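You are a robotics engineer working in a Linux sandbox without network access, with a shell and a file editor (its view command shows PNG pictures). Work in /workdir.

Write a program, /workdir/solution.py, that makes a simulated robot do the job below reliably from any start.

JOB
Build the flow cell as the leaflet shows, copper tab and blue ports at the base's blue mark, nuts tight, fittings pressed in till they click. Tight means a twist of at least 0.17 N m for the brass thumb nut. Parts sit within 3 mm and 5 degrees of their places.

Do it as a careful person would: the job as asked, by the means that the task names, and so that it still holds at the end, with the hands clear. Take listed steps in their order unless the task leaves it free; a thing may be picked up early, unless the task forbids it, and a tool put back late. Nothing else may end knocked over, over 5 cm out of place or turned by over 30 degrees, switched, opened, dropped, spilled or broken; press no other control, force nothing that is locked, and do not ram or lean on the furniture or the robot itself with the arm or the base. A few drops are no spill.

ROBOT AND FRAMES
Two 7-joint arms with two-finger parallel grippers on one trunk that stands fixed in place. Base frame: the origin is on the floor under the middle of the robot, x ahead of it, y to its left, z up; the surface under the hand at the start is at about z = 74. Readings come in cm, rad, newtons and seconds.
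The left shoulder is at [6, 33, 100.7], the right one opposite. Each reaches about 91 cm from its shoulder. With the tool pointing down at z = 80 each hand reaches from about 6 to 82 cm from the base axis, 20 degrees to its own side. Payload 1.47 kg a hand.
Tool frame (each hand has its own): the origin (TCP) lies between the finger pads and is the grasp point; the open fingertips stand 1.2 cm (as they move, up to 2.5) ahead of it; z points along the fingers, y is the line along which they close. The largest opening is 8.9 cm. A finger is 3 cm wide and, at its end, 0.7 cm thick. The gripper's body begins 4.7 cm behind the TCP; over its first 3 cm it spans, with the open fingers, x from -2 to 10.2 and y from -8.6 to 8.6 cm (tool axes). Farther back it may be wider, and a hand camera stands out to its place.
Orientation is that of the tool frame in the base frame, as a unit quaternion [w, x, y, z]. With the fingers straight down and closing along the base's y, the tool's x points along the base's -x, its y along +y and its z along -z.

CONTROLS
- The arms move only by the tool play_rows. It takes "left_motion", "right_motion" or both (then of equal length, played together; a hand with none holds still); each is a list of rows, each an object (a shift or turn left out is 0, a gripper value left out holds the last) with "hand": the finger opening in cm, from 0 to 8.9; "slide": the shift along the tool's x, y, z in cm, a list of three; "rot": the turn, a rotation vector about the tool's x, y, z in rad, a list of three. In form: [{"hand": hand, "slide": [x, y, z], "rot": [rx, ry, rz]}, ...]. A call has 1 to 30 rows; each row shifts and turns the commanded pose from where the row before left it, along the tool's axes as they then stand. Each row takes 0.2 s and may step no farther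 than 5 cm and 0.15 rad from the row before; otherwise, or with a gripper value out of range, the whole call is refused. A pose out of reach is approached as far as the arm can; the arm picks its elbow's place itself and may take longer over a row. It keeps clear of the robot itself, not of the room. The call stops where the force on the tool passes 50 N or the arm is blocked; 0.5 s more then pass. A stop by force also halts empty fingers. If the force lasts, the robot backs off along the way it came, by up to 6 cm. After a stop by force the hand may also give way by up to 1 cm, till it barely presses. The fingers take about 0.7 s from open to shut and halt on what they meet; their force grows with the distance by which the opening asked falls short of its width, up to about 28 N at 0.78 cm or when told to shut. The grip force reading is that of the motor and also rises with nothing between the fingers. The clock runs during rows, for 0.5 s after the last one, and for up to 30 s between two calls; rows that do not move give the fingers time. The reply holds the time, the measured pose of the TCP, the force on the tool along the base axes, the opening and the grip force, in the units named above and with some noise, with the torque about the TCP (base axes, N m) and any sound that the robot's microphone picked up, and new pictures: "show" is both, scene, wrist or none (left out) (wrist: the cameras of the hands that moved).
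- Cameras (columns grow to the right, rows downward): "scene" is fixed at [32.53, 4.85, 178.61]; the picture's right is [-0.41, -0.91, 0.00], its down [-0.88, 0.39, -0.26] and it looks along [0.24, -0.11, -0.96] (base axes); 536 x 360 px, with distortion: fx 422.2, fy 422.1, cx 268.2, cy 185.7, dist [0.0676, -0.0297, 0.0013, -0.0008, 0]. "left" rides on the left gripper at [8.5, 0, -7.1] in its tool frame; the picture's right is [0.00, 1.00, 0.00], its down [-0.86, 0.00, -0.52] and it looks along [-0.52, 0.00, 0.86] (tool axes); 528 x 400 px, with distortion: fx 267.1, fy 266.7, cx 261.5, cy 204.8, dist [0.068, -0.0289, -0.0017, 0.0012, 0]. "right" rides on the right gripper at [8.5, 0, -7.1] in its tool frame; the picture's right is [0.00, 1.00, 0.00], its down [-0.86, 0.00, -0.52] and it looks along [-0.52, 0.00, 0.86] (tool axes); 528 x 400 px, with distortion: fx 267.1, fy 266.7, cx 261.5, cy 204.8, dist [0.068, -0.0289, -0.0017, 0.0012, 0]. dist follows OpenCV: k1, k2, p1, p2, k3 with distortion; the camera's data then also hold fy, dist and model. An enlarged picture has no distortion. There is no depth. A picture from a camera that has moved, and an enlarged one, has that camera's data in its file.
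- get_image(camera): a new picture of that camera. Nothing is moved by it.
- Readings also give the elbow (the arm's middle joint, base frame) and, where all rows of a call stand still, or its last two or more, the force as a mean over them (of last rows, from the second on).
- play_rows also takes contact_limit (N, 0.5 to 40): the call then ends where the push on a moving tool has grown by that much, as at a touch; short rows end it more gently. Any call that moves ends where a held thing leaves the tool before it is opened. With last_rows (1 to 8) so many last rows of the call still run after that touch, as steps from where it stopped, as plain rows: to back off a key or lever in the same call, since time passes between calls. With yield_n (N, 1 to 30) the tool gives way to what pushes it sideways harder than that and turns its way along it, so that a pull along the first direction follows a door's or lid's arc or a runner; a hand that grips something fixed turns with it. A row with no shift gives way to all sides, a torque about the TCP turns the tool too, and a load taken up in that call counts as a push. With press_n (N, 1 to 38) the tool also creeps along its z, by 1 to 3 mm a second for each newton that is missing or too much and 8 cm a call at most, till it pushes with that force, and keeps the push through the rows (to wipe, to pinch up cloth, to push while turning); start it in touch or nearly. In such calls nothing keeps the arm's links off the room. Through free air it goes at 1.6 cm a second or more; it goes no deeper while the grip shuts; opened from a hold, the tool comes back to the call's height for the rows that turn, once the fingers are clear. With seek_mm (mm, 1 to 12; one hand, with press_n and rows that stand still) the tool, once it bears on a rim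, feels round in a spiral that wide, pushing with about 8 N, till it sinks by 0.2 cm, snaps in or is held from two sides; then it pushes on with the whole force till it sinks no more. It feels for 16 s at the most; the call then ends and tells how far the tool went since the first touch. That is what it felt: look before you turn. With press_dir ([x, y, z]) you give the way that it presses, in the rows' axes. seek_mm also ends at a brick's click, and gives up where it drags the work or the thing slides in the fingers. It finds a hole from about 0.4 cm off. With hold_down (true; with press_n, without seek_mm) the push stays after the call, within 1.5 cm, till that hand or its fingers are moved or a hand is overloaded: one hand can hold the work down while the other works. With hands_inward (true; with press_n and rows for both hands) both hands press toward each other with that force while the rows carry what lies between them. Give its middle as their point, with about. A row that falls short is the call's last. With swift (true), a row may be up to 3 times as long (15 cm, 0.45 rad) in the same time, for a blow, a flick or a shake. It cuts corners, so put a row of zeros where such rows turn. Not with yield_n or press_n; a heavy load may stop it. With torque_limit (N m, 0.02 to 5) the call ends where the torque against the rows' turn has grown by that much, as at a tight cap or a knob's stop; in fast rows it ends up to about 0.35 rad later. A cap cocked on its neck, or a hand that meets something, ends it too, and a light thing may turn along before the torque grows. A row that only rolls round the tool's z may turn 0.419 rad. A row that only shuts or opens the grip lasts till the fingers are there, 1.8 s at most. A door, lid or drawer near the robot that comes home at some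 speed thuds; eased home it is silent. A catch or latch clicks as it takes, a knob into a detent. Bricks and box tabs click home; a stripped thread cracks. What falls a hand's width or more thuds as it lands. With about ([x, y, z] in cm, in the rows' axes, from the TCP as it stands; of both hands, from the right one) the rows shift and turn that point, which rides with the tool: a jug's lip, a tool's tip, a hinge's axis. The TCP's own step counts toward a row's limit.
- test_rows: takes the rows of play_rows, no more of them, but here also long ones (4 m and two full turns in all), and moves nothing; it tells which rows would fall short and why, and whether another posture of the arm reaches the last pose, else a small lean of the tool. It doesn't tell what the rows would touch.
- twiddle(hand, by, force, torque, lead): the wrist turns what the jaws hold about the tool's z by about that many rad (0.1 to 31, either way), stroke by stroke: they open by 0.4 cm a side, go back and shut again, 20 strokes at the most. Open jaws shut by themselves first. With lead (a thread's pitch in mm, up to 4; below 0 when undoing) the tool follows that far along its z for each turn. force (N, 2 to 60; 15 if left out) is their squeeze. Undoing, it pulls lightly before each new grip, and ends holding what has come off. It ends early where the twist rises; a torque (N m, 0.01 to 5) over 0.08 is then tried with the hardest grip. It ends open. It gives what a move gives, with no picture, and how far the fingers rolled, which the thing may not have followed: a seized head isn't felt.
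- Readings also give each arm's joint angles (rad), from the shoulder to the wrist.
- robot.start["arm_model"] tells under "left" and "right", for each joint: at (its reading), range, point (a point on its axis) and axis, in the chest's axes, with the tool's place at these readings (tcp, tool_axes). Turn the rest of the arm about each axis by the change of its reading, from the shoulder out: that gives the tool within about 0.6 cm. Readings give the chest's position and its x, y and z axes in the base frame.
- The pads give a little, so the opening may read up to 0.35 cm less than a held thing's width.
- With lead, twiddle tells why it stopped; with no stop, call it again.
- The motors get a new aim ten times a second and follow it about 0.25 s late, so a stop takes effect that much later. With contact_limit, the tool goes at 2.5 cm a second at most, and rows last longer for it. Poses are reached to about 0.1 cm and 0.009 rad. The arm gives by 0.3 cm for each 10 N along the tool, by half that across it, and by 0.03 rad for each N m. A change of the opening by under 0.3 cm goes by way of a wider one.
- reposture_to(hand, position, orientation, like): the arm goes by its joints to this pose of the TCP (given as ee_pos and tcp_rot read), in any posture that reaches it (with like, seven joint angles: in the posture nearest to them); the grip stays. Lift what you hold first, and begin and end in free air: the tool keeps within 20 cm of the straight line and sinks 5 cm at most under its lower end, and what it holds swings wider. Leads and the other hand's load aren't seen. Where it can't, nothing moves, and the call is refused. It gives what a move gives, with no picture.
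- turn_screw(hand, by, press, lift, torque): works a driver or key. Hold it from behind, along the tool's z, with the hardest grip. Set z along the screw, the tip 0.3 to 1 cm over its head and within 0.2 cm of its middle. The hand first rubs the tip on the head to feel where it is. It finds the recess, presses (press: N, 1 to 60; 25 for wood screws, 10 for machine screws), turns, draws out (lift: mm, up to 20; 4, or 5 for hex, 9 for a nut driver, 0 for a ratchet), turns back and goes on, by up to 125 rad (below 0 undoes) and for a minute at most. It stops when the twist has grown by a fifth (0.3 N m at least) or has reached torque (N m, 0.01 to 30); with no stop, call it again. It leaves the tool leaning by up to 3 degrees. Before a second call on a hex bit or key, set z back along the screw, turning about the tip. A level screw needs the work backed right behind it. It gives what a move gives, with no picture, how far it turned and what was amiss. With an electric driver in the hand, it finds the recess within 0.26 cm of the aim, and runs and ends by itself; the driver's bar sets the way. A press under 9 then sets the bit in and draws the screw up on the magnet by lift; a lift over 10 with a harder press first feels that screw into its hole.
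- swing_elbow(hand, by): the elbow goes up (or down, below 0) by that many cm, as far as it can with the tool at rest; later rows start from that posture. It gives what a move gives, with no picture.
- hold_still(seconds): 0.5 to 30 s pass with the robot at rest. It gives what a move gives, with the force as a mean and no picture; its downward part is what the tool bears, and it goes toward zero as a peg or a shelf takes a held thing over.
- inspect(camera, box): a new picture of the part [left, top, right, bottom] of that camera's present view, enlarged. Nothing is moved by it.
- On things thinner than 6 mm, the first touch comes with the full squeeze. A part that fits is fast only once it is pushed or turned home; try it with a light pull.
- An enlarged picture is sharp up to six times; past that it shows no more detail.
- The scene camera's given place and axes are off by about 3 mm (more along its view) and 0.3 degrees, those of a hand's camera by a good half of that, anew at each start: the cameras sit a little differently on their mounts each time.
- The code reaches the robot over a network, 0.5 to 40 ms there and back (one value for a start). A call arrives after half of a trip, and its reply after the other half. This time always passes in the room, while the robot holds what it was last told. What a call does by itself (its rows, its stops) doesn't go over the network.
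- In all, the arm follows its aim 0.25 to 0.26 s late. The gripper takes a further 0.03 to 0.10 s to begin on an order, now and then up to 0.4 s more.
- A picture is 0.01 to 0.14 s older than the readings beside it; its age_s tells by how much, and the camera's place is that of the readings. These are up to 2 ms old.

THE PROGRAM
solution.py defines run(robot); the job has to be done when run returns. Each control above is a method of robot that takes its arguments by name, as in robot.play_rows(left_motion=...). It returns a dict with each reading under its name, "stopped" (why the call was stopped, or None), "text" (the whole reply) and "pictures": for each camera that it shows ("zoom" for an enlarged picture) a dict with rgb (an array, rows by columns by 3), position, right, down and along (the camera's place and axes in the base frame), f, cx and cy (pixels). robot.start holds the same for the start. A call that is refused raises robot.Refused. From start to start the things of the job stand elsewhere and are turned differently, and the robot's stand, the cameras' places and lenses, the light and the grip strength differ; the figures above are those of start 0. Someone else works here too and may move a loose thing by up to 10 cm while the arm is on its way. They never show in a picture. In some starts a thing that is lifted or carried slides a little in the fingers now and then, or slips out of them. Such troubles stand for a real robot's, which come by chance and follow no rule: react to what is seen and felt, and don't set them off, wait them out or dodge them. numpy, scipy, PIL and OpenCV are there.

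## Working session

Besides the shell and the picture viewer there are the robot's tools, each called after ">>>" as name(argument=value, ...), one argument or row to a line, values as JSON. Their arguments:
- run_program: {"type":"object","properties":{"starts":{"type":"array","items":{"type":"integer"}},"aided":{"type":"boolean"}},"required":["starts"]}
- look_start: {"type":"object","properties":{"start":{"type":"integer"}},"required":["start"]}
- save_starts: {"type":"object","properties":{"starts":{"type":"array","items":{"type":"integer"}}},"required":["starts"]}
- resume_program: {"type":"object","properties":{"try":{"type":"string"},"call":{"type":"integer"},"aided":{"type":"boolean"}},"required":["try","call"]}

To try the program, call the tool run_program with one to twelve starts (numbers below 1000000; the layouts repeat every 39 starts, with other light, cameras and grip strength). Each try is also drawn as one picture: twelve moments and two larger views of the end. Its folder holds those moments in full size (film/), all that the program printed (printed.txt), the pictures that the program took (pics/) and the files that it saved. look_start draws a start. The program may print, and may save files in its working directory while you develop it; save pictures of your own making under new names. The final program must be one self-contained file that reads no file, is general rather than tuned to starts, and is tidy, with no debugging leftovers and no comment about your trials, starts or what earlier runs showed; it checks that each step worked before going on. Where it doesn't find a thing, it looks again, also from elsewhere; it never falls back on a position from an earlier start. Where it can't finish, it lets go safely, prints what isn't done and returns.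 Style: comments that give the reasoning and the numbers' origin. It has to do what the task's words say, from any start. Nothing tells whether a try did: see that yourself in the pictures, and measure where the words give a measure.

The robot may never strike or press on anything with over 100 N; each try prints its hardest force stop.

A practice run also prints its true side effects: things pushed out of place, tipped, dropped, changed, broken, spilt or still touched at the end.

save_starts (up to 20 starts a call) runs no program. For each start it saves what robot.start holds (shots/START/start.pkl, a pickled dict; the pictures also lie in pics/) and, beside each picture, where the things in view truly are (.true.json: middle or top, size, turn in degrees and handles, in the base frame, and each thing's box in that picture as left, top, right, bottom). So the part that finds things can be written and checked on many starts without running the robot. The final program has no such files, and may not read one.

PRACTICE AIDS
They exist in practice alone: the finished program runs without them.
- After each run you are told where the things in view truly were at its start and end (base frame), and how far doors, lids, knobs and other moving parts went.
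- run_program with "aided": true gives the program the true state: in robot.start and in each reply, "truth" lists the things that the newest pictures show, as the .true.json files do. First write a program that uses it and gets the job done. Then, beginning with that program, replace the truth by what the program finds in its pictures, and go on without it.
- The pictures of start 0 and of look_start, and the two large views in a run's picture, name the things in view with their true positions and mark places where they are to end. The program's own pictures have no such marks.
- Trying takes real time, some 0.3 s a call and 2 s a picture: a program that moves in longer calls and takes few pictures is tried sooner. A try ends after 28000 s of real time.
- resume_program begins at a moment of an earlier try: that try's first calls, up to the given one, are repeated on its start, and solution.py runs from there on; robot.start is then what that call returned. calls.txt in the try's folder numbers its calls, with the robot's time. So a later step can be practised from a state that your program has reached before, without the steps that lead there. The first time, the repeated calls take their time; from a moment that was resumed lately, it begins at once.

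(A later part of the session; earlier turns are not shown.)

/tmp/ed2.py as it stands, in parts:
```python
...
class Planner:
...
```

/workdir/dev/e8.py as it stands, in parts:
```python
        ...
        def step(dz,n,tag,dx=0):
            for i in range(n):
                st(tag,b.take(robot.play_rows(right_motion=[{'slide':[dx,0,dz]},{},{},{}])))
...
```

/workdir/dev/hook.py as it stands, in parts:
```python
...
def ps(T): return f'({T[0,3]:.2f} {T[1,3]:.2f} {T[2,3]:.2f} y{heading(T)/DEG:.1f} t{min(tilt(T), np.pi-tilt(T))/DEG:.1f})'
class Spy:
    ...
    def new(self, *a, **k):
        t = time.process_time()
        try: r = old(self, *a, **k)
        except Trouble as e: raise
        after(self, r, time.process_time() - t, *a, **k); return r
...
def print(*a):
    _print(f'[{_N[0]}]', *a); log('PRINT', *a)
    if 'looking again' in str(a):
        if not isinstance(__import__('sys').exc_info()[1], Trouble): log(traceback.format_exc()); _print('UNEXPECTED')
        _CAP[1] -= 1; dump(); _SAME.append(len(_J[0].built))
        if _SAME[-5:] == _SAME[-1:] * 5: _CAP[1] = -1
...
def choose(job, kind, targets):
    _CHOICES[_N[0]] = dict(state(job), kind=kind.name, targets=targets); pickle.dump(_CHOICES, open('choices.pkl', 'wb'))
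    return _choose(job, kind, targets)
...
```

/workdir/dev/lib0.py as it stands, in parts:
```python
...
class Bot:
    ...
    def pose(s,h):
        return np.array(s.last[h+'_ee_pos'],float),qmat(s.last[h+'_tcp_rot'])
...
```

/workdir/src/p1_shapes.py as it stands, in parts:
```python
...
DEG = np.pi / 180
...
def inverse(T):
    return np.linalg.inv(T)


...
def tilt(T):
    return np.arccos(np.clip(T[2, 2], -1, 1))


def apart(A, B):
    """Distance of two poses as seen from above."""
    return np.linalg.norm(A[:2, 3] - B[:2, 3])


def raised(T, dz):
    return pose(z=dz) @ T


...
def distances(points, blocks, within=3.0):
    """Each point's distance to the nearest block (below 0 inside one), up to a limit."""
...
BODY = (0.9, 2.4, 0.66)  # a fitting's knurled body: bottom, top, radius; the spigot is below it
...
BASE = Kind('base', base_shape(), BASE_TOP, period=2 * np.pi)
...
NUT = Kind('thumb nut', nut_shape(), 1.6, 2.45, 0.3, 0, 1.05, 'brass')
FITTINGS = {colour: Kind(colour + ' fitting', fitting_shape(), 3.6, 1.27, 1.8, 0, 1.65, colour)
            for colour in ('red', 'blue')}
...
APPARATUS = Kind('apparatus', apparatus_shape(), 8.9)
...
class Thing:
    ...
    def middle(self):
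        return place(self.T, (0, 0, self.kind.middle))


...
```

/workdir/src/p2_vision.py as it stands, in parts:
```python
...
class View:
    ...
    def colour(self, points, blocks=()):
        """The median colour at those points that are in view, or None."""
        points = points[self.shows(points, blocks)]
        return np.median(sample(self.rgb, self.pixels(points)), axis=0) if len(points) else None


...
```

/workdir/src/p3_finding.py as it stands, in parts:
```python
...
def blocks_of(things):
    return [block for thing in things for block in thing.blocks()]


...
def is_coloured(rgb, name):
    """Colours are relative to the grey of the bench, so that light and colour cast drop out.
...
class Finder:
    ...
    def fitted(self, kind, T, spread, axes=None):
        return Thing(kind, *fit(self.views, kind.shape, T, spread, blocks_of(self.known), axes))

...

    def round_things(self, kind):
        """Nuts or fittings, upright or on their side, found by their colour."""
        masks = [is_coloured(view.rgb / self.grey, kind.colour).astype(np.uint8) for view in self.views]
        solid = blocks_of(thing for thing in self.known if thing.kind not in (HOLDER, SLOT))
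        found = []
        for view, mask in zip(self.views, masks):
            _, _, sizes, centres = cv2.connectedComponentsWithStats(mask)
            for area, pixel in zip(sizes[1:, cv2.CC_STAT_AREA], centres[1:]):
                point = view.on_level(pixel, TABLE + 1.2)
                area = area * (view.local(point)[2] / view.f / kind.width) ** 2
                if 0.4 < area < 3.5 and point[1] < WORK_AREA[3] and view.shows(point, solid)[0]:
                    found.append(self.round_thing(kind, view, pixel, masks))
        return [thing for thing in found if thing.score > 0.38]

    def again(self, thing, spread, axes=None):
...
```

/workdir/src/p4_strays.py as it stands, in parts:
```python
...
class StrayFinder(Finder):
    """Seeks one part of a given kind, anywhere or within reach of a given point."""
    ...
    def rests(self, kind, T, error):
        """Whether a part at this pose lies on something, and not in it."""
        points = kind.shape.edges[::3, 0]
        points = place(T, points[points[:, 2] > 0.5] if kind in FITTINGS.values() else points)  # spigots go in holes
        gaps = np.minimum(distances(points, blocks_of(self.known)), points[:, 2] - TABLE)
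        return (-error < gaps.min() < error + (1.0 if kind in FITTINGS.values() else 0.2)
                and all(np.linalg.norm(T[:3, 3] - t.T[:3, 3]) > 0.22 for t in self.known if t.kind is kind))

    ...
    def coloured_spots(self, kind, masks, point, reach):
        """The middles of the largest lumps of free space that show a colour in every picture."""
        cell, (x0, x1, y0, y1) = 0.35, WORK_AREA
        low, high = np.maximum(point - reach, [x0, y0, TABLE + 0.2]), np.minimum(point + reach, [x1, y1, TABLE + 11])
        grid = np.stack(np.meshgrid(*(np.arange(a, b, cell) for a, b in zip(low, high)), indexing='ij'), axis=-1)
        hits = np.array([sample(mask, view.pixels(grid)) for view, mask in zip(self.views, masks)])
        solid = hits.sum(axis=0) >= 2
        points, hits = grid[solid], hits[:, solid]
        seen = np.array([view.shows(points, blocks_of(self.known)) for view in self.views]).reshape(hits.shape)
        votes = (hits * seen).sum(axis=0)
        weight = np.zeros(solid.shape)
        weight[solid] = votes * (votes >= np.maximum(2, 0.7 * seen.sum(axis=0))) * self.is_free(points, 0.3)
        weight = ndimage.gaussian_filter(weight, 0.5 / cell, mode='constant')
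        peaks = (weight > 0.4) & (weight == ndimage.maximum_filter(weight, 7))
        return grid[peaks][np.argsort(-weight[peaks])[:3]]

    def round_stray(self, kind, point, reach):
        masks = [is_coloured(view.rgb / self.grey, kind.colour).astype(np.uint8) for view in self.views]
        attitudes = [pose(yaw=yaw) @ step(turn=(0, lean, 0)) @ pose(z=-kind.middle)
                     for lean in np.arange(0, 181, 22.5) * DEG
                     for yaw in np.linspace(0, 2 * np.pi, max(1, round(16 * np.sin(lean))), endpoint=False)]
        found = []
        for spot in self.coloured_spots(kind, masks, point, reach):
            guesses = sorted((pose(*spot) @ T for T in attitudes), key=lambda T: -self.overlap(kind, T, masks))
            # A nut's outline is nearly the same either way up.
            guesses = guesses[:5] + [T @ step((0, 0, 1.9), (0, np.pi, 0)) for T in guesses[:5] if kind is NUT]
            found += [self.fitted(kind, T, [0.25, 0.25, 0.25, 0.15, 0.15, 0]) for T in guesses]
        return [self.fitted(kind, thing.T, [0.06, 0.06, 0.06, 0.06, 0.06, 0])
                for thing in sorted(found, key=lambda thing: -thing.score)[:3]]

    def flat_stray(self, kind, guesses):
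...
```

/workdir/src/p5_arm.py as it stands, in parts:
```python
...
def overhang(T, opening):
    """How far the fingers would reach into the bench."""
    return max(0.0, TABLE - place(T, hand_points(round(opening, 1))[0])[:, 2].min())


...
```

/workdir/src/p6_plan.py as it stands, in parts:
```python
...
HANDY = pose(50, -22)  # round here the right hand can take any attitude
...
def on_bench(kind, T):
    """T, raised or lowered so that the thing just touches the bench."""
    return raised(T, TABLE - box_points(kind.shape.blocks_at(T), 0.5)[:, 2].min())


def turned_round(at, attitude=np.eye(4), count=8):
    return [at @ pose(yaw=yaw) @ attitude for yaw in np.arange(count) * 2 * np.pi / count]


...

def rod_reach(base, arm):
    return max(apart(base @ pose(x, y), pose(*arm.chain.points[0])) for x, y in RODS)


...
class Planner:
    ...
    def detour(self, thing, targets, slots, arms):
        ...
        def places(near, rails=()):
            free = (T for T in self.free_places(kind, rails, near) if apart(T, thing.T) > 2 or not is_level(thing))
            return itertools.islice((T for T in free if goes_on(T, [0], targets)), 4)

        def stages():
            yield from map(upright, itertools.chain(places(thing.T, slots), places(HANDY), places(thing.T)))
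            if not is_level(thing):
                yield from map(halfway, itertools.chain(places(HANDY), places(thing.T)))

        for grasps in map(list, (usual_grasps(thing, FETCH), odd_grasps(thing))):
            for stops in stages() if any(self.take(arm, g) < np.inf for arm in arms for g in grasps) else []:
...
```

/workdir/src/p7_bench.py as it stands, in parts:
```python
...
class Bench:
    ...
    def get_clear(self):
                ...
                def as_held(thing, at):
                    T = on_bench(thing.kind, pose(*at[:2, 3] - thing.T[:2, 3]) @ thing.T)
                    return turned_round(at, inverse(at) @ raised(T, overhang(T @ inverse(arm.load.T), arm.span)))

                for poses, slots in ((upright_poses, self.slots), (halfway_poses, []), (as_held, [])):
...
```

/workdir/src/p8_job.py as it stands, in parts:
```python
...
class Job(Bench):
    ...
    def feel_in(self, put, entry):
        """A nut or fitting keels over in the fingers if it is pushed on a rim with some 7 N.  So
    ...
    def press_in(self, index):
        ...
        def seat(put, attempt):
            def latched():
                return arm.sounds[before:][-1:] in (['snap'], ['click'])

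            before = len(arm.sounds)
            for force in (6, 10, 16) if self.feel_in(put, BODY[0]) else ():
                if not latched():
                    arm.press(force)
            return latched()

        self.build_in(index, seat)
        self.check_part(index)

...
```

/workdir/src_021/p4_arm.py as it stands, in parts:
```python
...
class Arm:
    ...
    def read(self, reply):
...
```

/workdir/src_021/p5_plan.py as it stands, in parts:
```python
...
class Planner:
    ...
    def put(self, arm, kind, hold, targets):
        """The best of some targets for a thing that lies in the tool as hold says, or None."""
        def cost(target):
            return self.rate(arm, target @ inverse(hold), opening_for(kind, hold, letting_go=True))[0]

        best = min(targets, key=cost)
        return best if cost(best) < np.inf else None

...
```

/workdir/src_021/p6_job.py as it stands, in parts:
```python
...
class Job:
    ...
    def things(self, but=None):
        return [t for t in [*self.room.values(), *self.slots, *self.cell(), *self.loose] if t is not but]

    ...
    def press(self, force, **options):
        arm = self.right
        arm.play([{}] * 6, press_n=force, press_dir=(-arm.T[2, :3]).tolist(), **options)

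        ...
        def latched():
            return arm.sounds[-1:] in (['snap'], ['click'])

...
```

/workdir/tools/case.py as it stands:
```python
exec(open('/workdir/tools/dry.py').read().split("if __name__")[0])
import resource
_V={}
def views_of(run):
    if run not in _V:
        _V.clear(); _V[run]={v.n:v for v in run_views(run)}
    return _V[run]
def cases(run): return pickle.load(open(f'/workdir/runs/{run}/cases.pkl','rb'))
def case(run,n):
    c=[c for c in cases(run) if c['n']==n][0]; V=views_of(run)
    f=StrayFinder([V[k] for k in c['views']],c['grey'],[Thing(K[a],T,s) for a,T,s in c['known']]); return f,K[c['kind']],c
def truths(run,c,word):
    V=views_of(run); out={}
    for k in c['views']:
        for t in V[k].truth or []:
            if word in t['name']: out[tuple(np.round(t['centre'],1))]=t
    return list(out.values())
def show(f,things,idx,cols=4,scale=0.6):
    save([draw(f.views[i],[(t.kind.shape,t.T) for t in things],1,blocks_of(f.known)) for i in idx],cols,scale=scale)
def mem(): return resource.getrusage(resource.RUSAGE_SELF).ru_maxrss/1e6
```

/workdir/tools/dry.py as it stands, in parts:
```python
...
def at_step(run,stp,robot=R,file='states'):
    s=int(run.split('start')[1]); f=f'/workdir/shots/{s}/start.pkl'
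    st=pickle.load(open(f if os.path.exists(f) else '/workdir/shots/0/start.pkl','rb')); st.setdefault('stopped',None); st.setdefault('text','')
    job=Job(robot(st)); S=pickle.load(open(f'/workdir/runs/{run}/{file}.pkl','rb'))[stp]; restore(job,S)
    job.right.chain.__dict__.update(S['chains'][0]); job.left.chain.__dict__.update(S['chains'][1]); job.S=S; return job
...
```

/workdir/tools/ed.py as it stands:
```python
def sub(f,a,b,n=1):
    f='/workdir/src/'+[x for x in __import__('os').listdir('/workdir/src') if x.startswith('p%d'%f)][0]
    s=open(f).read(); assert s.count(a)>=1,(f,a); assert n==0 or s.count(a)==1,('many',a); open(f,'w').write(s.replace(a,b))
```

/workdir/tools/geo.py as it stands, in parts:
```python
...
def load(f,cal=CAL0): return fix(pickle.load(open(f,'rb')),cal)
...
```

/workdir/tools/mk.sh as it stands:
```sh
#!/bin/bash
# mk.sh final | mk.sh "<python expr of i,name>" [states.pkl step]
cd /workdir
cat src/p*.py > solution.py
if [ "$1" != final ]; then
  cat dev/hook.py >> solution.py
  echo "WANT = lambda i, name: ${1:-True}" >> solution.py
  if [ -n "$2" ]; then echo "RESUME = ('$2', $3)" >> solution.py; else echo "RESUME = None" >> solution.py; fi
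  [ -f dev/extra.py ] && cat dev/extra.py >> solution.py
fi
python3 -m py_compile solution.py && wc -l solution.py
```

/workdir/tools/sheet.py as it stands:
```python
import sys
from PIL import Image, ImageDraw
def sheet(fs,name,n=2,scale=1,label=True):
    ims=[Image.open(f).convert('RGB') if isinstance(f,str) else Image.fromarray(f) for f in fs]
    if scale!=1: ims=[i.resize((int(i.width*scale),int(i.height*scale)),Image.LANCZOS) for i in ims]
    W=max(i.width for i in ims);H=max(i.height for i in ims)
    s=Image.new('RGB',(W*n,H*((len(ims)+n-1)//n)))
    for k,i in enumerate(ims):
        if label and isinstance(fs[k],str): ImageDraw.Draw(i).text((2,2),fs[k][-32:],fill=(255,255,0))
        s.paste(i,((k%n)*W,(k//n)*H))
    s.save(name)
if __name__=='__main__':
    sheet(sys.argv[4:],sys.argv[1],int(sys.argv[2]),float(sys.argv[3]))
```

```bash
cd /workdir && grep -E "^\[(85[3-9]|86[0-9]) " runs/030_start78/log.txt | cut -c1-250; grep apparatus runs/030_start78/log.txt | head -1; for s in 82 89 83; do echo == $s; grep -E "PRINT|STRAY|CHOOSE|INJECT" runs/030_start$s/log.txt | grep fitting | cut -c1-200; done
```

```text
[853 2244s] STRAY blue fitting [ 57.45 -14.21  84.08] 70 14 cpu 30 None
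[853 2244s] STEP 19 part 18 (blue fitting)
[853 2244s] CHOOSE blue fitting (72.09 -9.04 74.00 y0.0 t0.0)  right (71.95 -9.08 78.29 y15.0 t4.0) w1.3  direct cpu 8.2
[854 2276s]     repo r 0  [71.95, -9.06, 89.97] w 8.82 F [-0.6, 0.2, -0.6] q3 0.0 q7 0.1
[855 2278s]     play r 1  [71.96, -9.09, 89.98] w 2.52 F [-0.8, 0.1, -0.6] q3 0.0 q7 0.1
[856 2278s]   measure blue fitting (72.03 -9.09 74.00 y-0.0 t0.0) d [-0.06 -0.05  0.    0.    0.   -0.  ] score 0.80
[857 2280s]     play r 6  [71.86, -9.09, 81.76] w 2.52 F [-0.8, -0.8, -0.1] q3 0.0 q7 0.1
[858 2282s]     play r 10 {'contact_limit': 5} [71.89, -9.1, 78.31] w 2.52 F [-0.5, -0.5, 0.3] q3 0.0 q7 0.1
[859 2283s]     play r 1  [71.89, -9.1, 78.33] w 1.29 F [-0.3, 0.5, 0.4] q3 0.0 q7 0.1
[860 2285s]     play r 5  [71.93, -9.08, 79.58] w 1.29 F [-0.1, -1.0, 0.1] q3 0.0 q7 0.1
[861 2286s]     play r 7  [71.84, -9.1, 89.92] w 1.29 F [0.0, 0.2, 0.8] q3 0.0 q7 0.1
[862 2290s]     repo r 0  [57.29, -14.31, 90.02] w 1.29 F [0.1, -0.2, -0.2] q3 0.0 q7 -0.2
[863 2290s]     play r 1  [57.38, -14.29, 88.47] w 1.29 F [-0.2, 0.5, 0.0] q3 0.0 q7 -0.2
[864 2290s]   measure end plate (58.44 -12.35 79.63 y15.5 t0.0) d [0.03 0.06 0.   0.   0.   0.33] score 0.61
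[864 2290s]   measure base (58.40 -12.38 74.00 y15.4 t0.0) d [-0.05 -0.02  0.    0.    0.   -0.07] score 0.72
[864 2290s]   measure blue fitting (57.52 -14.29 84.16 y15.4 t0.3) d [ 0.01 -0.05  0.02  0.08 -0.05 -0.  ] score 0.68
[864 2290s]   measure blue fitting (57.46 -14.32 84.07 y15.4 t0.4) d [-0.06 -0.06 -0.07  0.16 -0.28 -0.  ] score 0.68
[864 2290s]   measure end plate (58.44 -12.35 79.63 y15.6 t0.0) d [0.05 0.02 0.   0.   0.   0.12] score 0.62
[865 2292s]     play r 1  [57.27, -14.28, 88.45] w 1.29 F [-0.5, 0.6, -0.6] q3 0.0 q7 -0.2
[866 2293s]     play r 6 {'contact_limit': 5} [57.31, -14.17, 88.05] w 1.29 F [1.1, 0.5, -0.2] q3 0.0 q7 -0.2 heard: snap stopped in row 3 (right hand): the force on the tool changed by as much as was asked; the commanded pose now lies on the row's l
[866 2293s]   FEEL False blue fitting off [ 0.26 -0.04 -3.6 ]
[867 2294s]     play r 1  [57.3, -14.17, 88.04] w 1.8 F [-0.1, -0.6, -0.1] q3 0.0 q7 -0.2
[868 2295s]     play r 6  [57.34, -14.21, 91.01] w 1.8 F [0.2, -0.8, -0.2] q3 0.0 q7 -0.2
[869 2295s]   measure end plate (58.44 -12.34 79.63 y15.5 t0.0) d [0.05 0.03 0.   0.   0.   0.09] score 0.69
[869 2295s]   measure base (58.41 -12.38 74.00 y15.5 t0.0) d [-0.04 -0.03  0.    0.    0.   -0.02] score 0.77
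[869 2295s]   measure blue fitting (57.43 -14.22 80.05 y15.5 t0.0) d [ 0.02 -0.02 -0.08  0.    0.    0.  ] score 0.56
[869 2295s] STEP 20 part 19 (blue fitting)
[869 2295s] PRINT no blue fitting was found; looking again
      apparatus (75.60 27.56 74.00 y-0.1 t0.0) 0.87 
== 82
[797 2214s] CHOOSE red fitting (62.21 -37.23 74.00 y0.0 t0.0)  right (62.21 -37.23 78.30 y-15.0 t0.0) w1.3  direct cpu 2.0
[809 2231s] INJECT red fitting play_rows [54.29 -9.85 88.51]
[811 2234s] PRINT the red fitting is no longer in the right hand; looking again
[843 2288s] STRAY red fitting [54.31 -9.74 81.24] 70 14 cpu 30 None
[843 2288s] PRINT a red fitting is not seen; looking again
[871 2371s] STRAY red fitting [54.31 -9.74 81.24] 70 14 cpu 22 ('(54.37 -9.80 80.16 y-0.0 t0.7) T1', '0.76', None)
[871 2371s] CHOOSE red fitting (54.35 -9.79 80.16 y-0.0 t0.0) fallen right (54.35 -9.79 84.46 y60.0 t0.0) w1.3  direct cpu 2.1
[891 2422s] CHOOSE red fitting (71.75 -17.13 74.00 y0.0 t0.0)  right (71.75 -17.13 78.30 y15.0 t0.0) w1.3  direct cpu 2.3
[912 2454s] CHOOSE blue fitting (63.92 -30.20 74.00 y0.0 t0.0)  right (63.92 -30.20 78.30 y0.0 t0.0) w1.3  direct cpu 2.3
[933 2485s] CHOOSE blue fitting (81.03 -36.01 74.00 y0.0 t0.0)  right (80.51 -36.01 78.22 y0.0 t16.0) w1.3  via (64.00 -36.00 74.00 y0.0 t0.0) cpu 8.4
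[945 2513s] INJECT blue fitting play_rows [ 63.41 -35.84  78.86]
[987 2591s] STRAY blue fitting [ 64.01 -31.75  74.  ] 3 14 cpu 13 ('(63.95 -31.78 74.05 y-0.8 t0.5) T0', '0.71', None)
[987 2591s] CHOOSE blue fitting (63.96 -31.77 74.00 y-0.8 t0.0) fallen right (63.96 -31.77 78.30 y-0.8 t0.0) w1.3  direct cpu 2.8
== 89
[650 1781s] CHOOSE red fitting (76.41 -38.53 74.00 y0.0 t0.0)  right (76.31 -38.42 78.29 y-45.0 t4.0) w1.3  direct cpu 6.8
[669 1816s] CHOOSE red fitting (69.14 -24.44 74.64 y180.0 t90.0)  right (66.20 -24.29 76.76 y-2.9 t55.0) w1.3  via (64.00 -24.00 74.00 y0.0 t0.0) cpu 8.1
[698 1881s] STRAY red fitting [ 64. -24.  74.] 6 4 cpu 6 ('(63.98 -23.95 74.08 y-0.0 t0.3) T0', '0.76', None)
[698 1881s] CHOOSE red fitting (63.99 -23.94 74.00 y-0.0 t0.0) fallen right (63.99 -23.94 78.30 y15.0 t0.0) w1.3  direct cpu 3.9
[717 1918s] CHOOSE blue fitting (52.56 -33.55 74.00 y0.0 t0.0)  right (52.56 -33.55 78.30 y0.0 t0.0) w1.3  direct cpu 2.4
[730 1942s] INJECT blue fitting play_rows [67.11 -8.66 85.52]
[732 1944s] PRINT the blue fitting is no longer in the right hand; looking again
[764 2004s] STRAY blue fitting [67.2  -8.73 81.33] 70 14 cpu 32 None
[764 2004s] PRINT a blue fitting is not seen; looking again
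[792 2096s] STRAY blue fitting [67.2  -8.73 81.33] 70 14 cpu 40 None
[792 2096s] CHOOSE blue fitting (73.79 -21.70 74.64 y0.0 t90.0)  right (75.13 -21.82 76.78 y174.6 t8.0) w1.3  via (46.35 -24.00 74.63 y-116.6 t90.0) cpu 21.3
[817 2176s] STRAY blue fitting [ 49.17 -25.17  74.63] 6 4 cpu 3 ('(49.24 -25.18 74.66 y134.0 t89.5) T89', '0.77', None)
[817 2176s] CHOOSE blue fitting (49.24 -25.18 74.66 y134.0 t89.5) fallen right (47.16 -23.10 76.80 y-45.1 t55.0) w1.3  via (48.00 -24.00 74.00 y0.0 t0.0) cpu 3.6
[842 2228s] STRAY blue fitting [ 48. -24.  74.] 6 4 cpu 3 ('(47.96 -24.01 74.05 y-0.1 t0.5) T1', '0.76', None)
[842 2228s] CHOOSE blue fitting (47.96 -24.00 74.00 y-0.1 t0.0) fallen right (47.96 -24.00 78.30 y14.9 t0.0) w1.3  direct cpu 1.8
[858 2254s] PRINT no blue fitting was found; looking again
[887 2311s] STRAY blue fitting [ 48. -24.  74.] 70 14 cpu 29 ('(66.66 -10.04 81.09 y-0.1 t0.8) T1', '0.70', None)
[895 2355s] STRAY blue fitting [ 66.66 -10.04  81.09] 3 18 cpu 13 ('(66.58 -10.02 81.10 y0.0 t0.8) T1', '0.66', None)
[895 2355s] CHOOSE blue fitting (66.60 -10.01 81.10 y0.0 t0.0) fallen right (66.60 -10.01 85.40 y75.0 t0.0) w1.3  direct cpu 1.8
== 83
[574 1610s] CHOOSE red fitting (65.92 -32.84 74.00 y0.0 t0.0)  right (65.92 -32.84 78.30 y0.0 t0.0) w1.3  direct cpu 2.8
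[581 1622s] INJECT red fitting play_rows [ 65.89 -32.81  79.45]
[583 1624s] PRINT the red fitting is no longer in the right hand; looking again
[621 1695s] STRAY red fitting [ 65.93 -32.84  74.  ] 3 14 cpu 19 ('(65.96 -32.83 74.06 y-121.2 t0.5) T0', '0.72', None)
[621 1695s] CHOOSE red fitting (65.95 -32.84 74.00 y-121.2 t0.0) fallen right (65.95 -32.84 78.30 y-16.2 t0.0) w1.3  direct cpu 3.6
[642 1749s] CHOOSE red fitting (57.62 -44.62 74.00 y0.0 t0.0)  right (57.62 -44.25 78.29 y90.0 t24.0) w1.3  via (64.00 -40.00 74.00 y0.0 t0.0) cpu 12.7
[658 1790s] CHOOSE red fitting (64.00 -40.00 74.00 y-45.0 t0.0)  right (64.00 -40.00 78.30 y-30.0 t0.0) w1.3  direct cpu 2.7
[680 1825s] CHOOSE blue fitting (75.21 -13.91 74.00 y0.0 t0.0)  right (75.06 -13.95 78.29 y15.0 t4.0) w1.3  direct cpu 16.1
[699 1872s] CHOOSE blue fitting (84.89 -30.68 74.00 y0.0 t0.0)  right (84.52 -30.68 78.29 y0.0 t24.0) w1.3  via (64.00 -32.00 74.00 y0.0 t0.0) cpu 9.8
[708 1896s] INJECT blue fitting reposture_to [ 80.53 -31.52  90.77]
[710 1898s] PRINT the blue fitting is no longer in the right hand; looking again
[741 1969s] STRAY blue fitting [ 81.41 -33.61  74.64] 3 14 cpu 17 ('(81.44 -33.52 74.80 y112.3 t88.5) T92', '0.66', None)
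[741 1969s] CHOOSE blue fitting (81.44 -33.52 74.80 y112.3 t88.5) fallen right (82.16 -35.23 77.05 y23.7 t24.0) w3.6 odd via (46.35 -24.00 74.63 y-90.0 t90.0) cpu 41.5
[770 2047s] STRAY blue fitting [ 46.35 -24.    74.63] 6 4 cpu 5 ('(46.41 -24.57 74.63 y2.5 t88.9) T89', '0.62', None)
[770 2047s] CHOOSE blue fitting (46.41 -24.57 74.63 y2.5 t88.9) fallen right (49.23 -24.49 77.04 y1.7 t32.0) w1.3  via (48.00 -24.00 74.00 y0.0 t0.0) cpu 7.8
[776 2068s] PRINT the fingers closed to 0.55 cm on the blue fitting; looking again
[808 2132s] STRAY blue fitting [ 41.46 -34.05  74.64] 3 14 cpu 18 ('(41.60 -34.02 74.68 y105.4 t89.0) T89', '0.69', None)
[808 2132s] CHOOSE blue fitting (41.60 -34.02 74.68 y105.4 t89.0) fallen right (40.68 -31.23 76.84 y-71.6 t55.0) w1.3  via (40.00 -36.00 74.00 y0.0 t0.0) cpu 8.7
[835 2207s] STRAY blue fitting [ 40. -36.  74.] 6 4 cpu 6 ('(40.06 -36.11 74.06 y-0.0 t0.6) T1', '0.77', None)
[835 2207s] CHOOSE blue fitting (40.05 -36.10 74.00 y-0.0 t0.0) fallen right (40.05 -36.10 78.30 y-30.0 t0.0) w1.3  direct cpu 4.5
```

View /workdir/runs/030_start78/film.png

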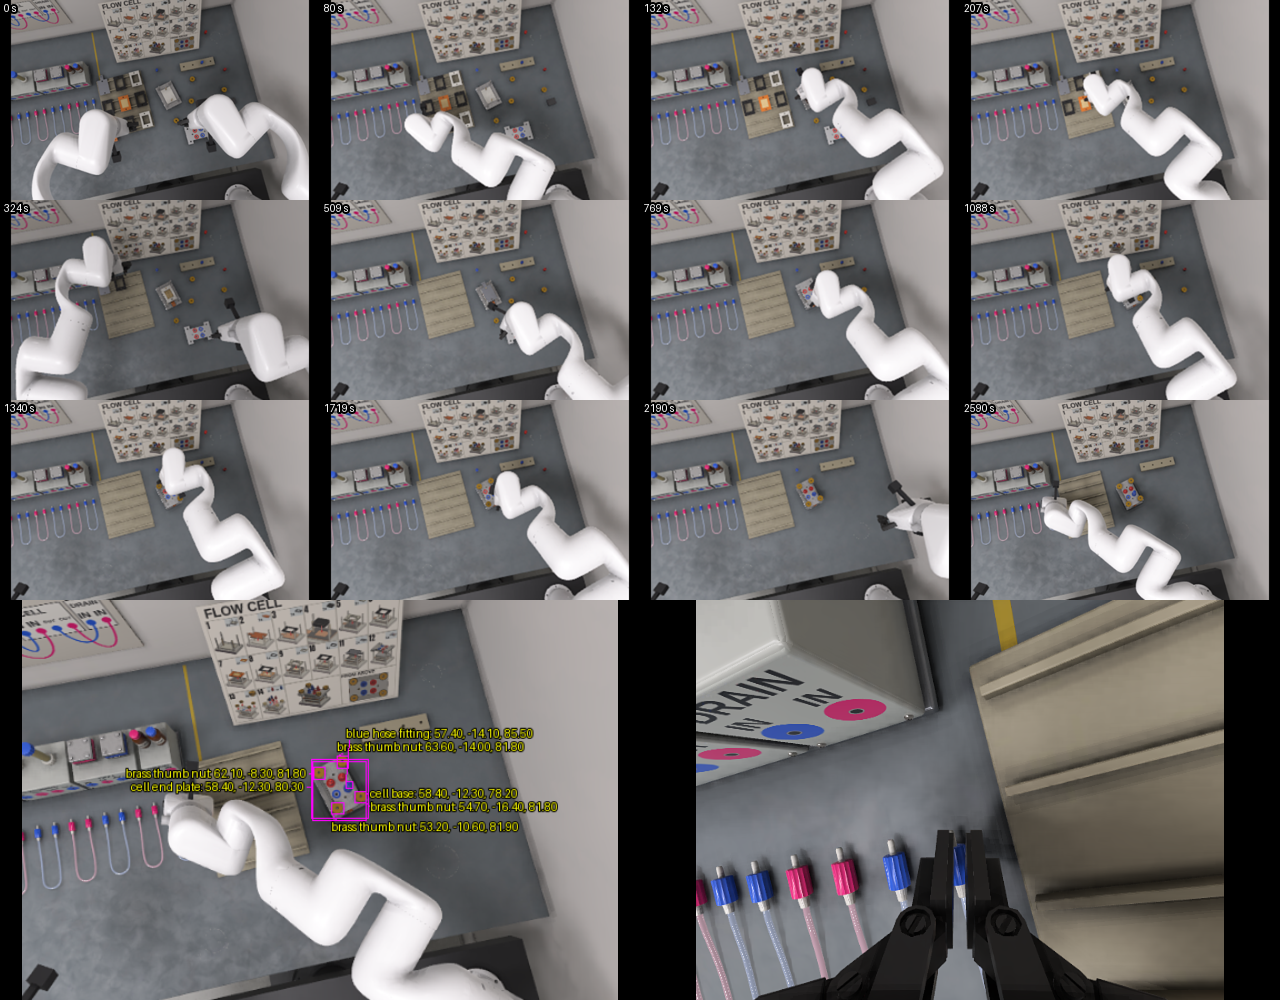

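```bash
cd /workdir && tools/mk.sh final; cat tools/off.py | head -40; cat > /tmp/t1.py <<'E'
exec(open('/workdir/tools/case.py').read())
for run,n in (('030_start83',741),('030_start83',808)):
    f,kind,c=case(run,n); V=views_of(run)
    known=f.known; base=[t for t in known if t.kind is BASE][0].T
    print(c['views'])
    for th in [t for t in known if t.kind in FITTINGS.values() and t.T[2,3]>79]:
        g=StrayFinder(f.views[4:],f.grey,[t for t in known if t is not th])
        masks=[is_coloured(v.rgb/g.grey,th.kind.colour).astype(np.uint8) for v in g.views]
        print(th.kind.name,th.middle().round(1),'spots',g.coloured_spots(th.kind,masks,th.middle(),70).round(1).tolist(),'near',g.coloured_spots(th.kind,masks,th.middle(),8).round(1).tolist(),flush=True)
E
python3 /tmp/t1.py
```

```text
2301 solution.py
import pickle,json,glob,time,sys
sys.path.insert(0,'/workdir/tools')
for f in sorted(glob.glob('/workdir/src/p*.py')): exec(compile(open(f).read(),f,'exec'))
from sheet import sheet
np.set_printoptions(precision=3,suppress=True,linewidth=170)
def toolT(t): 
    T=np.eye(4); T[:3,3]=t[0]; T[:3,:3]=t[1]; return T
def mk(p,w=8.9,mount=np.eye(4)):
    return View(p,mount,finger_shape(p.get('width',w)).blocks_at(toolT(p['tcp'])) if 'tcp' in p else [])
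def survey_views(i):
    s=[p for p in pickle.load(open(f'/workdir/data/survey{i}.pkl','rb')) if 'dist' not in p]
    tr={}
    for p in pickle.load(open(f'/workdir/data/survey{i}.pkl','rb')):
        for t in p['truth'] or []: tr[(t['name'],round(t['centre'][0]),round(t['centre'][1]))]=t
    return [mk(p) for p in s],list(tr.values())
def draw(view,things,scale=1,blocks=()):
    im=cv2.resize(np.clip(view.rgb,0,255).astype(np.uint8),None,fx=scale,fy=scale,interpolation=cv2.INTER_CUBIC)
    for shape,T in things:
        pts,_=shape.seen_from(place(inverse(T),view.eye)); w=place(T,pts); k=view.shows(w,shape.blocks_at(T)+list(blocks))
        for u in (view.pixels(w[k])+0.5)*scale-0.5: cv2.circle(im,(int(u[0]*16),int(u[1]*16)),14,(0,255,0),-1,cv2.LINE_AA,4)
    return im
REGION=(26,100,-64,32)
def run_views(d):
    out=[]
    for p in pickle.load(open(f'/workdir/runs/{d}/pics.pkl','rb')):
        p['rgb']=cv2.imdecode(p['rgb'],1); v=View(p,p['mount'],finger_shape(p['width']).blocks_at(p['T'])); v.n=p['n']; v.truth=p['truth']; v.tool=p['T']; v.raw=p['rgb']; v.width=p['width']; out.append(v)
    return out
def save(ims,cols,f='/tmp/o.png',scale=1):
    h=max(i.shape[0] for i in ims); w=max(i.shape[1] for i in ims)
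    ims=[cv2.copyMakeBorder(i,0,h-i.shape[0],0,w-i.shape[1],0) for i in ims]; ims+=[0*ims[0]]*(-len(ims)%cols)
    im=np.vstack([np.hstack(ims[k:k+cols]) for k in range(0,len(ims),cols)])
    cv2.imwrite(f,cv2.resize(im,None,fx=scale,fy=scale,interpolation=cv2.INTER_AREA if scale<1 else cv2.INTER_CUBIC)[...,::-1])
[735, 737, 739, 741, 727, 729, 731, 733, 715, 717, 719, 721, 723, 725]
red fitting [50.6 -8.6 81.8] spots [[50.5, -8.4, 82.2]] near [[50.6, -8.6, 82.2]]
red fitting [ 49.9 -11.6  81.8] spots [[49.8, -11.6, 82.2], [50.1, -7.7, 81.9]] near [[49.9, -11.5, 82.2]]
blue fitting [53.4 -9.3 81.8] spots [[53.3, -9.1, 82.2], [62.7, 28.3, 75.6]] near [[53.4, -9.2, 82.2]]
[802, 804, 806, 808, 794, 796, 798, 800, 782, 784, 786, 788, 790, 792]
red fitting [50.6 -8.7 81.8] spots [[50.5, -8.4, 82.2]] near [[50.6, -8.6, 82.2]]
red fitting [ 49.9 -11.6  81.8] spots [[49.8, -11.6, 82.2]] near [[49.9, -11.5, 82.2]]
blue fitting [53.4 -9.3 81.8] spots [[53.3, -9.1, 82.2], [41.0, -32.2, 74.9], [62.7, 28.3, 75.9]] near [[53.4, -9.3, 82.2]]
```

```bash
cd /workdir && cat > /tmp/t1.py <<'E'
exec(open('/workdir/tools/case.py').read())
import glob
for path in sorted(glob.glob('/workdir/runs/0[23]*/cases.pkl'))[int(sys.argv[1])::2]:
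    run=path.split('/')[-2]
    if not os.path.exists(f'/workdir/runs/{run}/pics.pkl') or run.startswith('028'): continue
    done=set()
    for c in cases(run):
        if len(c['views'])<10 or c['views'][-1] in done or not any('fitting' in k[0] and k[1][2,3]>79 for k in c['known']): continue
        done.add(c['views'][-1])
        if len(done)>2: break
        f,kind,c=case(run,c['n']); known=f.known
        for th in [t for t in known if t.kind in FITTINGS.values() and t.T[2,3]>79]:
            g=StrayFinder(f.views[-10:],f.grey,[t for t in known if t is not th])
            found=g.round_stray(th.kind,th.middle(),6)
            print(run,c['n'],th.kind.name,[(np.round(t.T[:3,3]-th.T[:3,3],1).tolist(),round(tilt(t.T)/DEG),round(t.score,2),bool(g.rests(t.kind,t.T,0.25))) for t in found],flush=True)
E
(timeout 400 python3 /tmp/t1.py 0 > /tmp/d1 2>&1 & timeout 400 python3 /tmp/t1.py 1 > /tmp/d2 2>&1; wait); cat /tmp/d1 /tmp/d2
```

```text
025_start0 757 red fitting [([0.0, 0.0, 3.4], 179, 0.61, False), ([0.1, -0.1, 3.4], 177, 0.58, False), ([0.1, 0.1, 3.4], 178, 0.6, False)]
025_start0 757 red fitting [([0.0, 0.0, 3.4], 180, 0.64, False), ([-0.0, -0.0, 3.4], 178, 0.64, False), ([0.1, 0.0, 3.4], 177, 0.6, False)]
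030_start83 741 red fitting [([-0.0, 0.0, 0.1], 1, 0.77, True), ([-0.0, 0.1, 3.4], 179, 0.62, False), ([-0.0, 0.1, 3.4], 179, 0.61, False)]
030_start83 741 red fitting [([-0.1, 0.1, 3.4], 178, 0.61, False), ([-0.1, 0.1, 3.4], 177, 0.6, False), ([-0.1, 0.1, 3.4], 177, 0.6, False)]
030_start83 741 blue fitting [([-0.1, 0.0, 0.1], 1, 0.76, True), ([-0.1, 0.1, 3.4], 178, 0.59, False), ([-0.0, 0.0, 3.4], 179, 0.59, False)]
030_start83 808 red fitting [([-0.1, 0.1, 3.4], 179, 0.63, False), ([-0.1, 0.1, 3.4], 179, 0.61, False), ([-0.1, -0.2, 3.4], 173, 0.49, False)]
030_start83 808 red fitting [([-0.1, 0.1, 3.4], 178, 0.61, False), ([-0.0, 0.0, 3.4], 179, 0.62, False), ([-0.1, 0.0, 3.4], 179, 0.61, False)]
030_start83 808 blue fitting [([-0.1, 0.1, 3.4], 178, 0.61, False), ([-0.1, 0.1, 3.4], 177, 0.59, False), ([0.1, 0.3, 3.4], 169, 0.49, False)]
```

```bash
cd /workdir && cat > /tmp/e.py <<'E'
exec(open('/workdir/tools/ed.py').read())
sub(4,"""            # A nut's outline is nearly the same either way up.
            guesses = guesses[:5] + [T @ step((0, 0, 1.9), (0, np.pi, 0)) for T in guesses[:5] if kind is NUT]
""","""            # The outline hardly tells which way up a nut is, nor a fitting on a ring of its own colour.
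            over = step((0, 0, kind.middle + kind.height / 2), (0, np.pi, 0))
            guesses = [pose(*spot) @ attitudes[0], *guesses[:5], *(T @ over for T in guesses[:5])]
""")
sub(4,"""        return [self.fitted(kind, thing.T, [0.06, 0.06, 0.06, 0.06, 0.06, 0])
                for thing in sorted(found, key=lambda thing: -thing.score)[:3]]
""","""        found = sorted((thing for thing in found if self.rests(kind, thing.T, 0.45)), key=lambda thing: -thing.score)
        return [self.fitted(kind, thing.T, [0.06, 0.06, 0.06, 0.06, 0.06, 0]) for thing in found[:3]]
""")
sub(4,"""        return grid[peaks][np.argsort(-weight[peaks])[:3]]
""","""        return [spot for spot in grid[peaks][np.argsort(-weight[peaks])] if not self.is_hose(kind, spot)][:4]
""")
sub(3,"""    def round_things(self, kind):
""","""    def is_hose(self, kind, point):
        \"\"\"The hoses that lie before the apparatus end in plugs much like the fittings.\"\"\"
        hoses = blocks_of(thing for thing in self.known if thing.kind is APPARATUS)
        return kind is not NUT and distances(point[None], hoses, 9.0)[0] < 3

    def round_things(self, kind):
""")
sub(3,"""        return [thing for thing in found if thing.score > 0.38]
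""","""        return [thing for thing in found if thing.score > 0.38 and not self.is_hose(kind, thing.middle())]
""")
sub(8,"""            before = len(arm.sounds)
            for force in (6, 10, 16) if self.feel_in(put, BODY[0]) else ():
                if not latched():
                    arm.press(force)
            return latched()
""","""            before = len(arm.sounds)
            if not self.feel_in(put, BODY[0]):
                return False
            for force in (6, 10, 16):  # the catch takes at 5 to 8 N
                if not latched():
                    arm.press(force)
            return latched()
""")
sub(6,"""def rod_reach(base, arm):
""","""def unturned_poses(thing, at, lift=0.0):
    \"\"\"The thing with the same side up as now.\"\"\"
    T = on_bench(thing.kind, pose(*at[:2, 3] - thing.T[:2, 3]) @ thing.T)
    return turned_round(at, inverse(at) @ raised(T, lift))


def rod_reach(base, arm):
""")
sub(6,"""                yield from map(halfway, itertools.chain(places(HANDY), places(thing.T)))
""","""                yield from map(halfway, itertools.chain(places(HANDY), places(thing.T)))
                yield from (unturned_poses(thing, at) for at in places(HANDY) if apart(at, thing.T) > 5)
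""")
sub(7,"""                    T = on_bench(thing.kind, pose(*at[:2, 3] - thing.T[:2, 3]) @ thing.T)
                    return turned_round(at, inverse(at) @ raised(T, overhang(T @ inverse(arm.load.T), arm.span)))
""","""                    return [raised(T, overhang(T @ inverse(arm.load.T), arm.span)) for T in unturned_poses(thing, at)]
""")
sub(6,"""def unturned_poses(thing, at, lift=0.0):""","""def unturned_poses(thing, at):""")
sub(6,"""    T = on_bench(thing.kind, pose(*at[:2, 3] - thing.T[:2, 3]) @ thing.T)
    return turned_round(at, inverse(at) @ raised(T, lift))
""","""    return turned_round(at, inverse(at) @ on_bench(thing.kind, pose(*at[:2, 3] - thing.T[:2, 3]) @ thing.T))
""")
E
python3 /tmp/e.py; tools/mk.sh final; cat > /tmp/t2.py <<'E'
exec(open('/workdir/tools/case.py').read())
Job.push_out=lambda *a: print('PUSH')
for n in (663,700):
    job=at_step('030_start88',n,file='choices'); t=time.time()
    for _ in range(5):
        try: thing,arm,grasp,stop=job.choose(NUT,job.S['targets'])
        except Trouble as e: print(e); break
        print(n,ps(thing.T),round(tilt(thing.T)/DEG),arm.name,ps(grasp.T),'%.0fs'%(time.time()-t),flush=True)
        if stop is None: break
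        job.loose.remove(thing); new=Thing(NUT,Planner(job.things()).put(arm,NUT,grasp.hold,grasp.width,stop)); new.fallen=True; job.loose.append(new)
E
(timeout 500 python3 /tmp/t2.py > /tmp/d3 2>&1 & (timeout 250 python3 /tmp/t1.py 0;  timeout 250 python3 /tmp/t1.py 1) > /tmp/d1 2>&1; wait); cat /tmp/d1 /tmp/d3
```

```text
2314 solution.py
025_start0 757 red fitting [([0.0, 0.0, 0.1], 0, 0.78, True), ([0.0, 0.0, 0.1], 0, 0.78, True), ([0.0, 0.0, 0.1], 0, 0.77, True)]
025_start0 757 red fitting [([0.0, 0.1, 0.1], 1, 0.76, True), ([0.0, 0.1, 0.1], 1, 0.76, True), ([0.1, 0.1, 0.1], 2, 0.73, True)]
030_start83 741 red fitting [([-0.0, 0.0, 0.1], 0, 0.76, True), ([-0.0, 0.0, 0.1], 1, 0.77, True), ([-0.0, 0.0, 0.1], 1, 0.77, True)]
030_start83 741 red fitting [([-0.0, 0.0, 0.1], 1, 0.79, True), ([-0.0, 0.0, 0.1], 1, 0.79, True), ([-0.0, 0.0, 0.1], 0, 0.78, True)]
030_start83 741 blue fitting [([-0.1, 0.0, 0.1], 1, 0.76, True), ([-0.1, 0.0, 0.1], 1, 0.76, True), ([-0.1, 0.0, 0.1], 1, 0.76, True)]
030_start83 808 red fitting [([-0.0, 0.0, 0.0], 0, 0.78, True), ([-0.0, 0.0, 0.0], 0, 0.78, True), ([-0.0, 0.1, 0.0], 0, 0.79, True)]
030_start83 808 red fitting [([-0.1, 0.0, 0.1], 1, 0.8, True), ([-0.1, 0.0, 0.1], 1, 0.8, True), ([-0.0, 0.0, 0.1], 0, 0.79, True)]
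030_start83 808 blue fitting [([-0.0, 0.0, 0.0], 1, 0.79, True), ([-0.0, 0.0, 0.0], 1, 0.79, True), ([-0.0, 0.0, 0.0], 0, 0.79, True)]
663 (75.44 -12.19 75.62 y-179.9 t1.0) 179 right (76.64 -12.26 77.61 y-3.2 t12.0) 40s
663 (48.00 -24.00 75.62 y-134.9 t1.0) 179 right (47.34 -24.59 76.83 y41.8 t55.0) 50s
663 (48.00 -25.05 75.22 y-180.0 t90.0) 90 right (48.00 -22.92 76.76 y-90.0 t55.0) 51s
663 (48.00 -24.00 74.00 y15.0 t0.0) 0 right (48.00 -24.00 76.80 y15.0 t0.0) 52s
700 (74.26 -10.64 75.61 y-179.8 t0.2) 180 right (75.00 -10.98 77.42 y-25.0 t12.0) 36s
700 (48.00 -24.00 75.60 y-179.8 t0.2) 180 right (47.19 -23.62 76.82 y-24.8 t55.0) 45s
700 (48.00 -25.05 75.22 y180.0 t90.0) 90 right (48.00 -22.92 76.76 y-90.0 t55.0) 47s
700 (48.00 -24.00 74.00 y-15.0 t0.0) 0 right (48.00 -24.00 76.80 y15.0 t0.0) 48s
```

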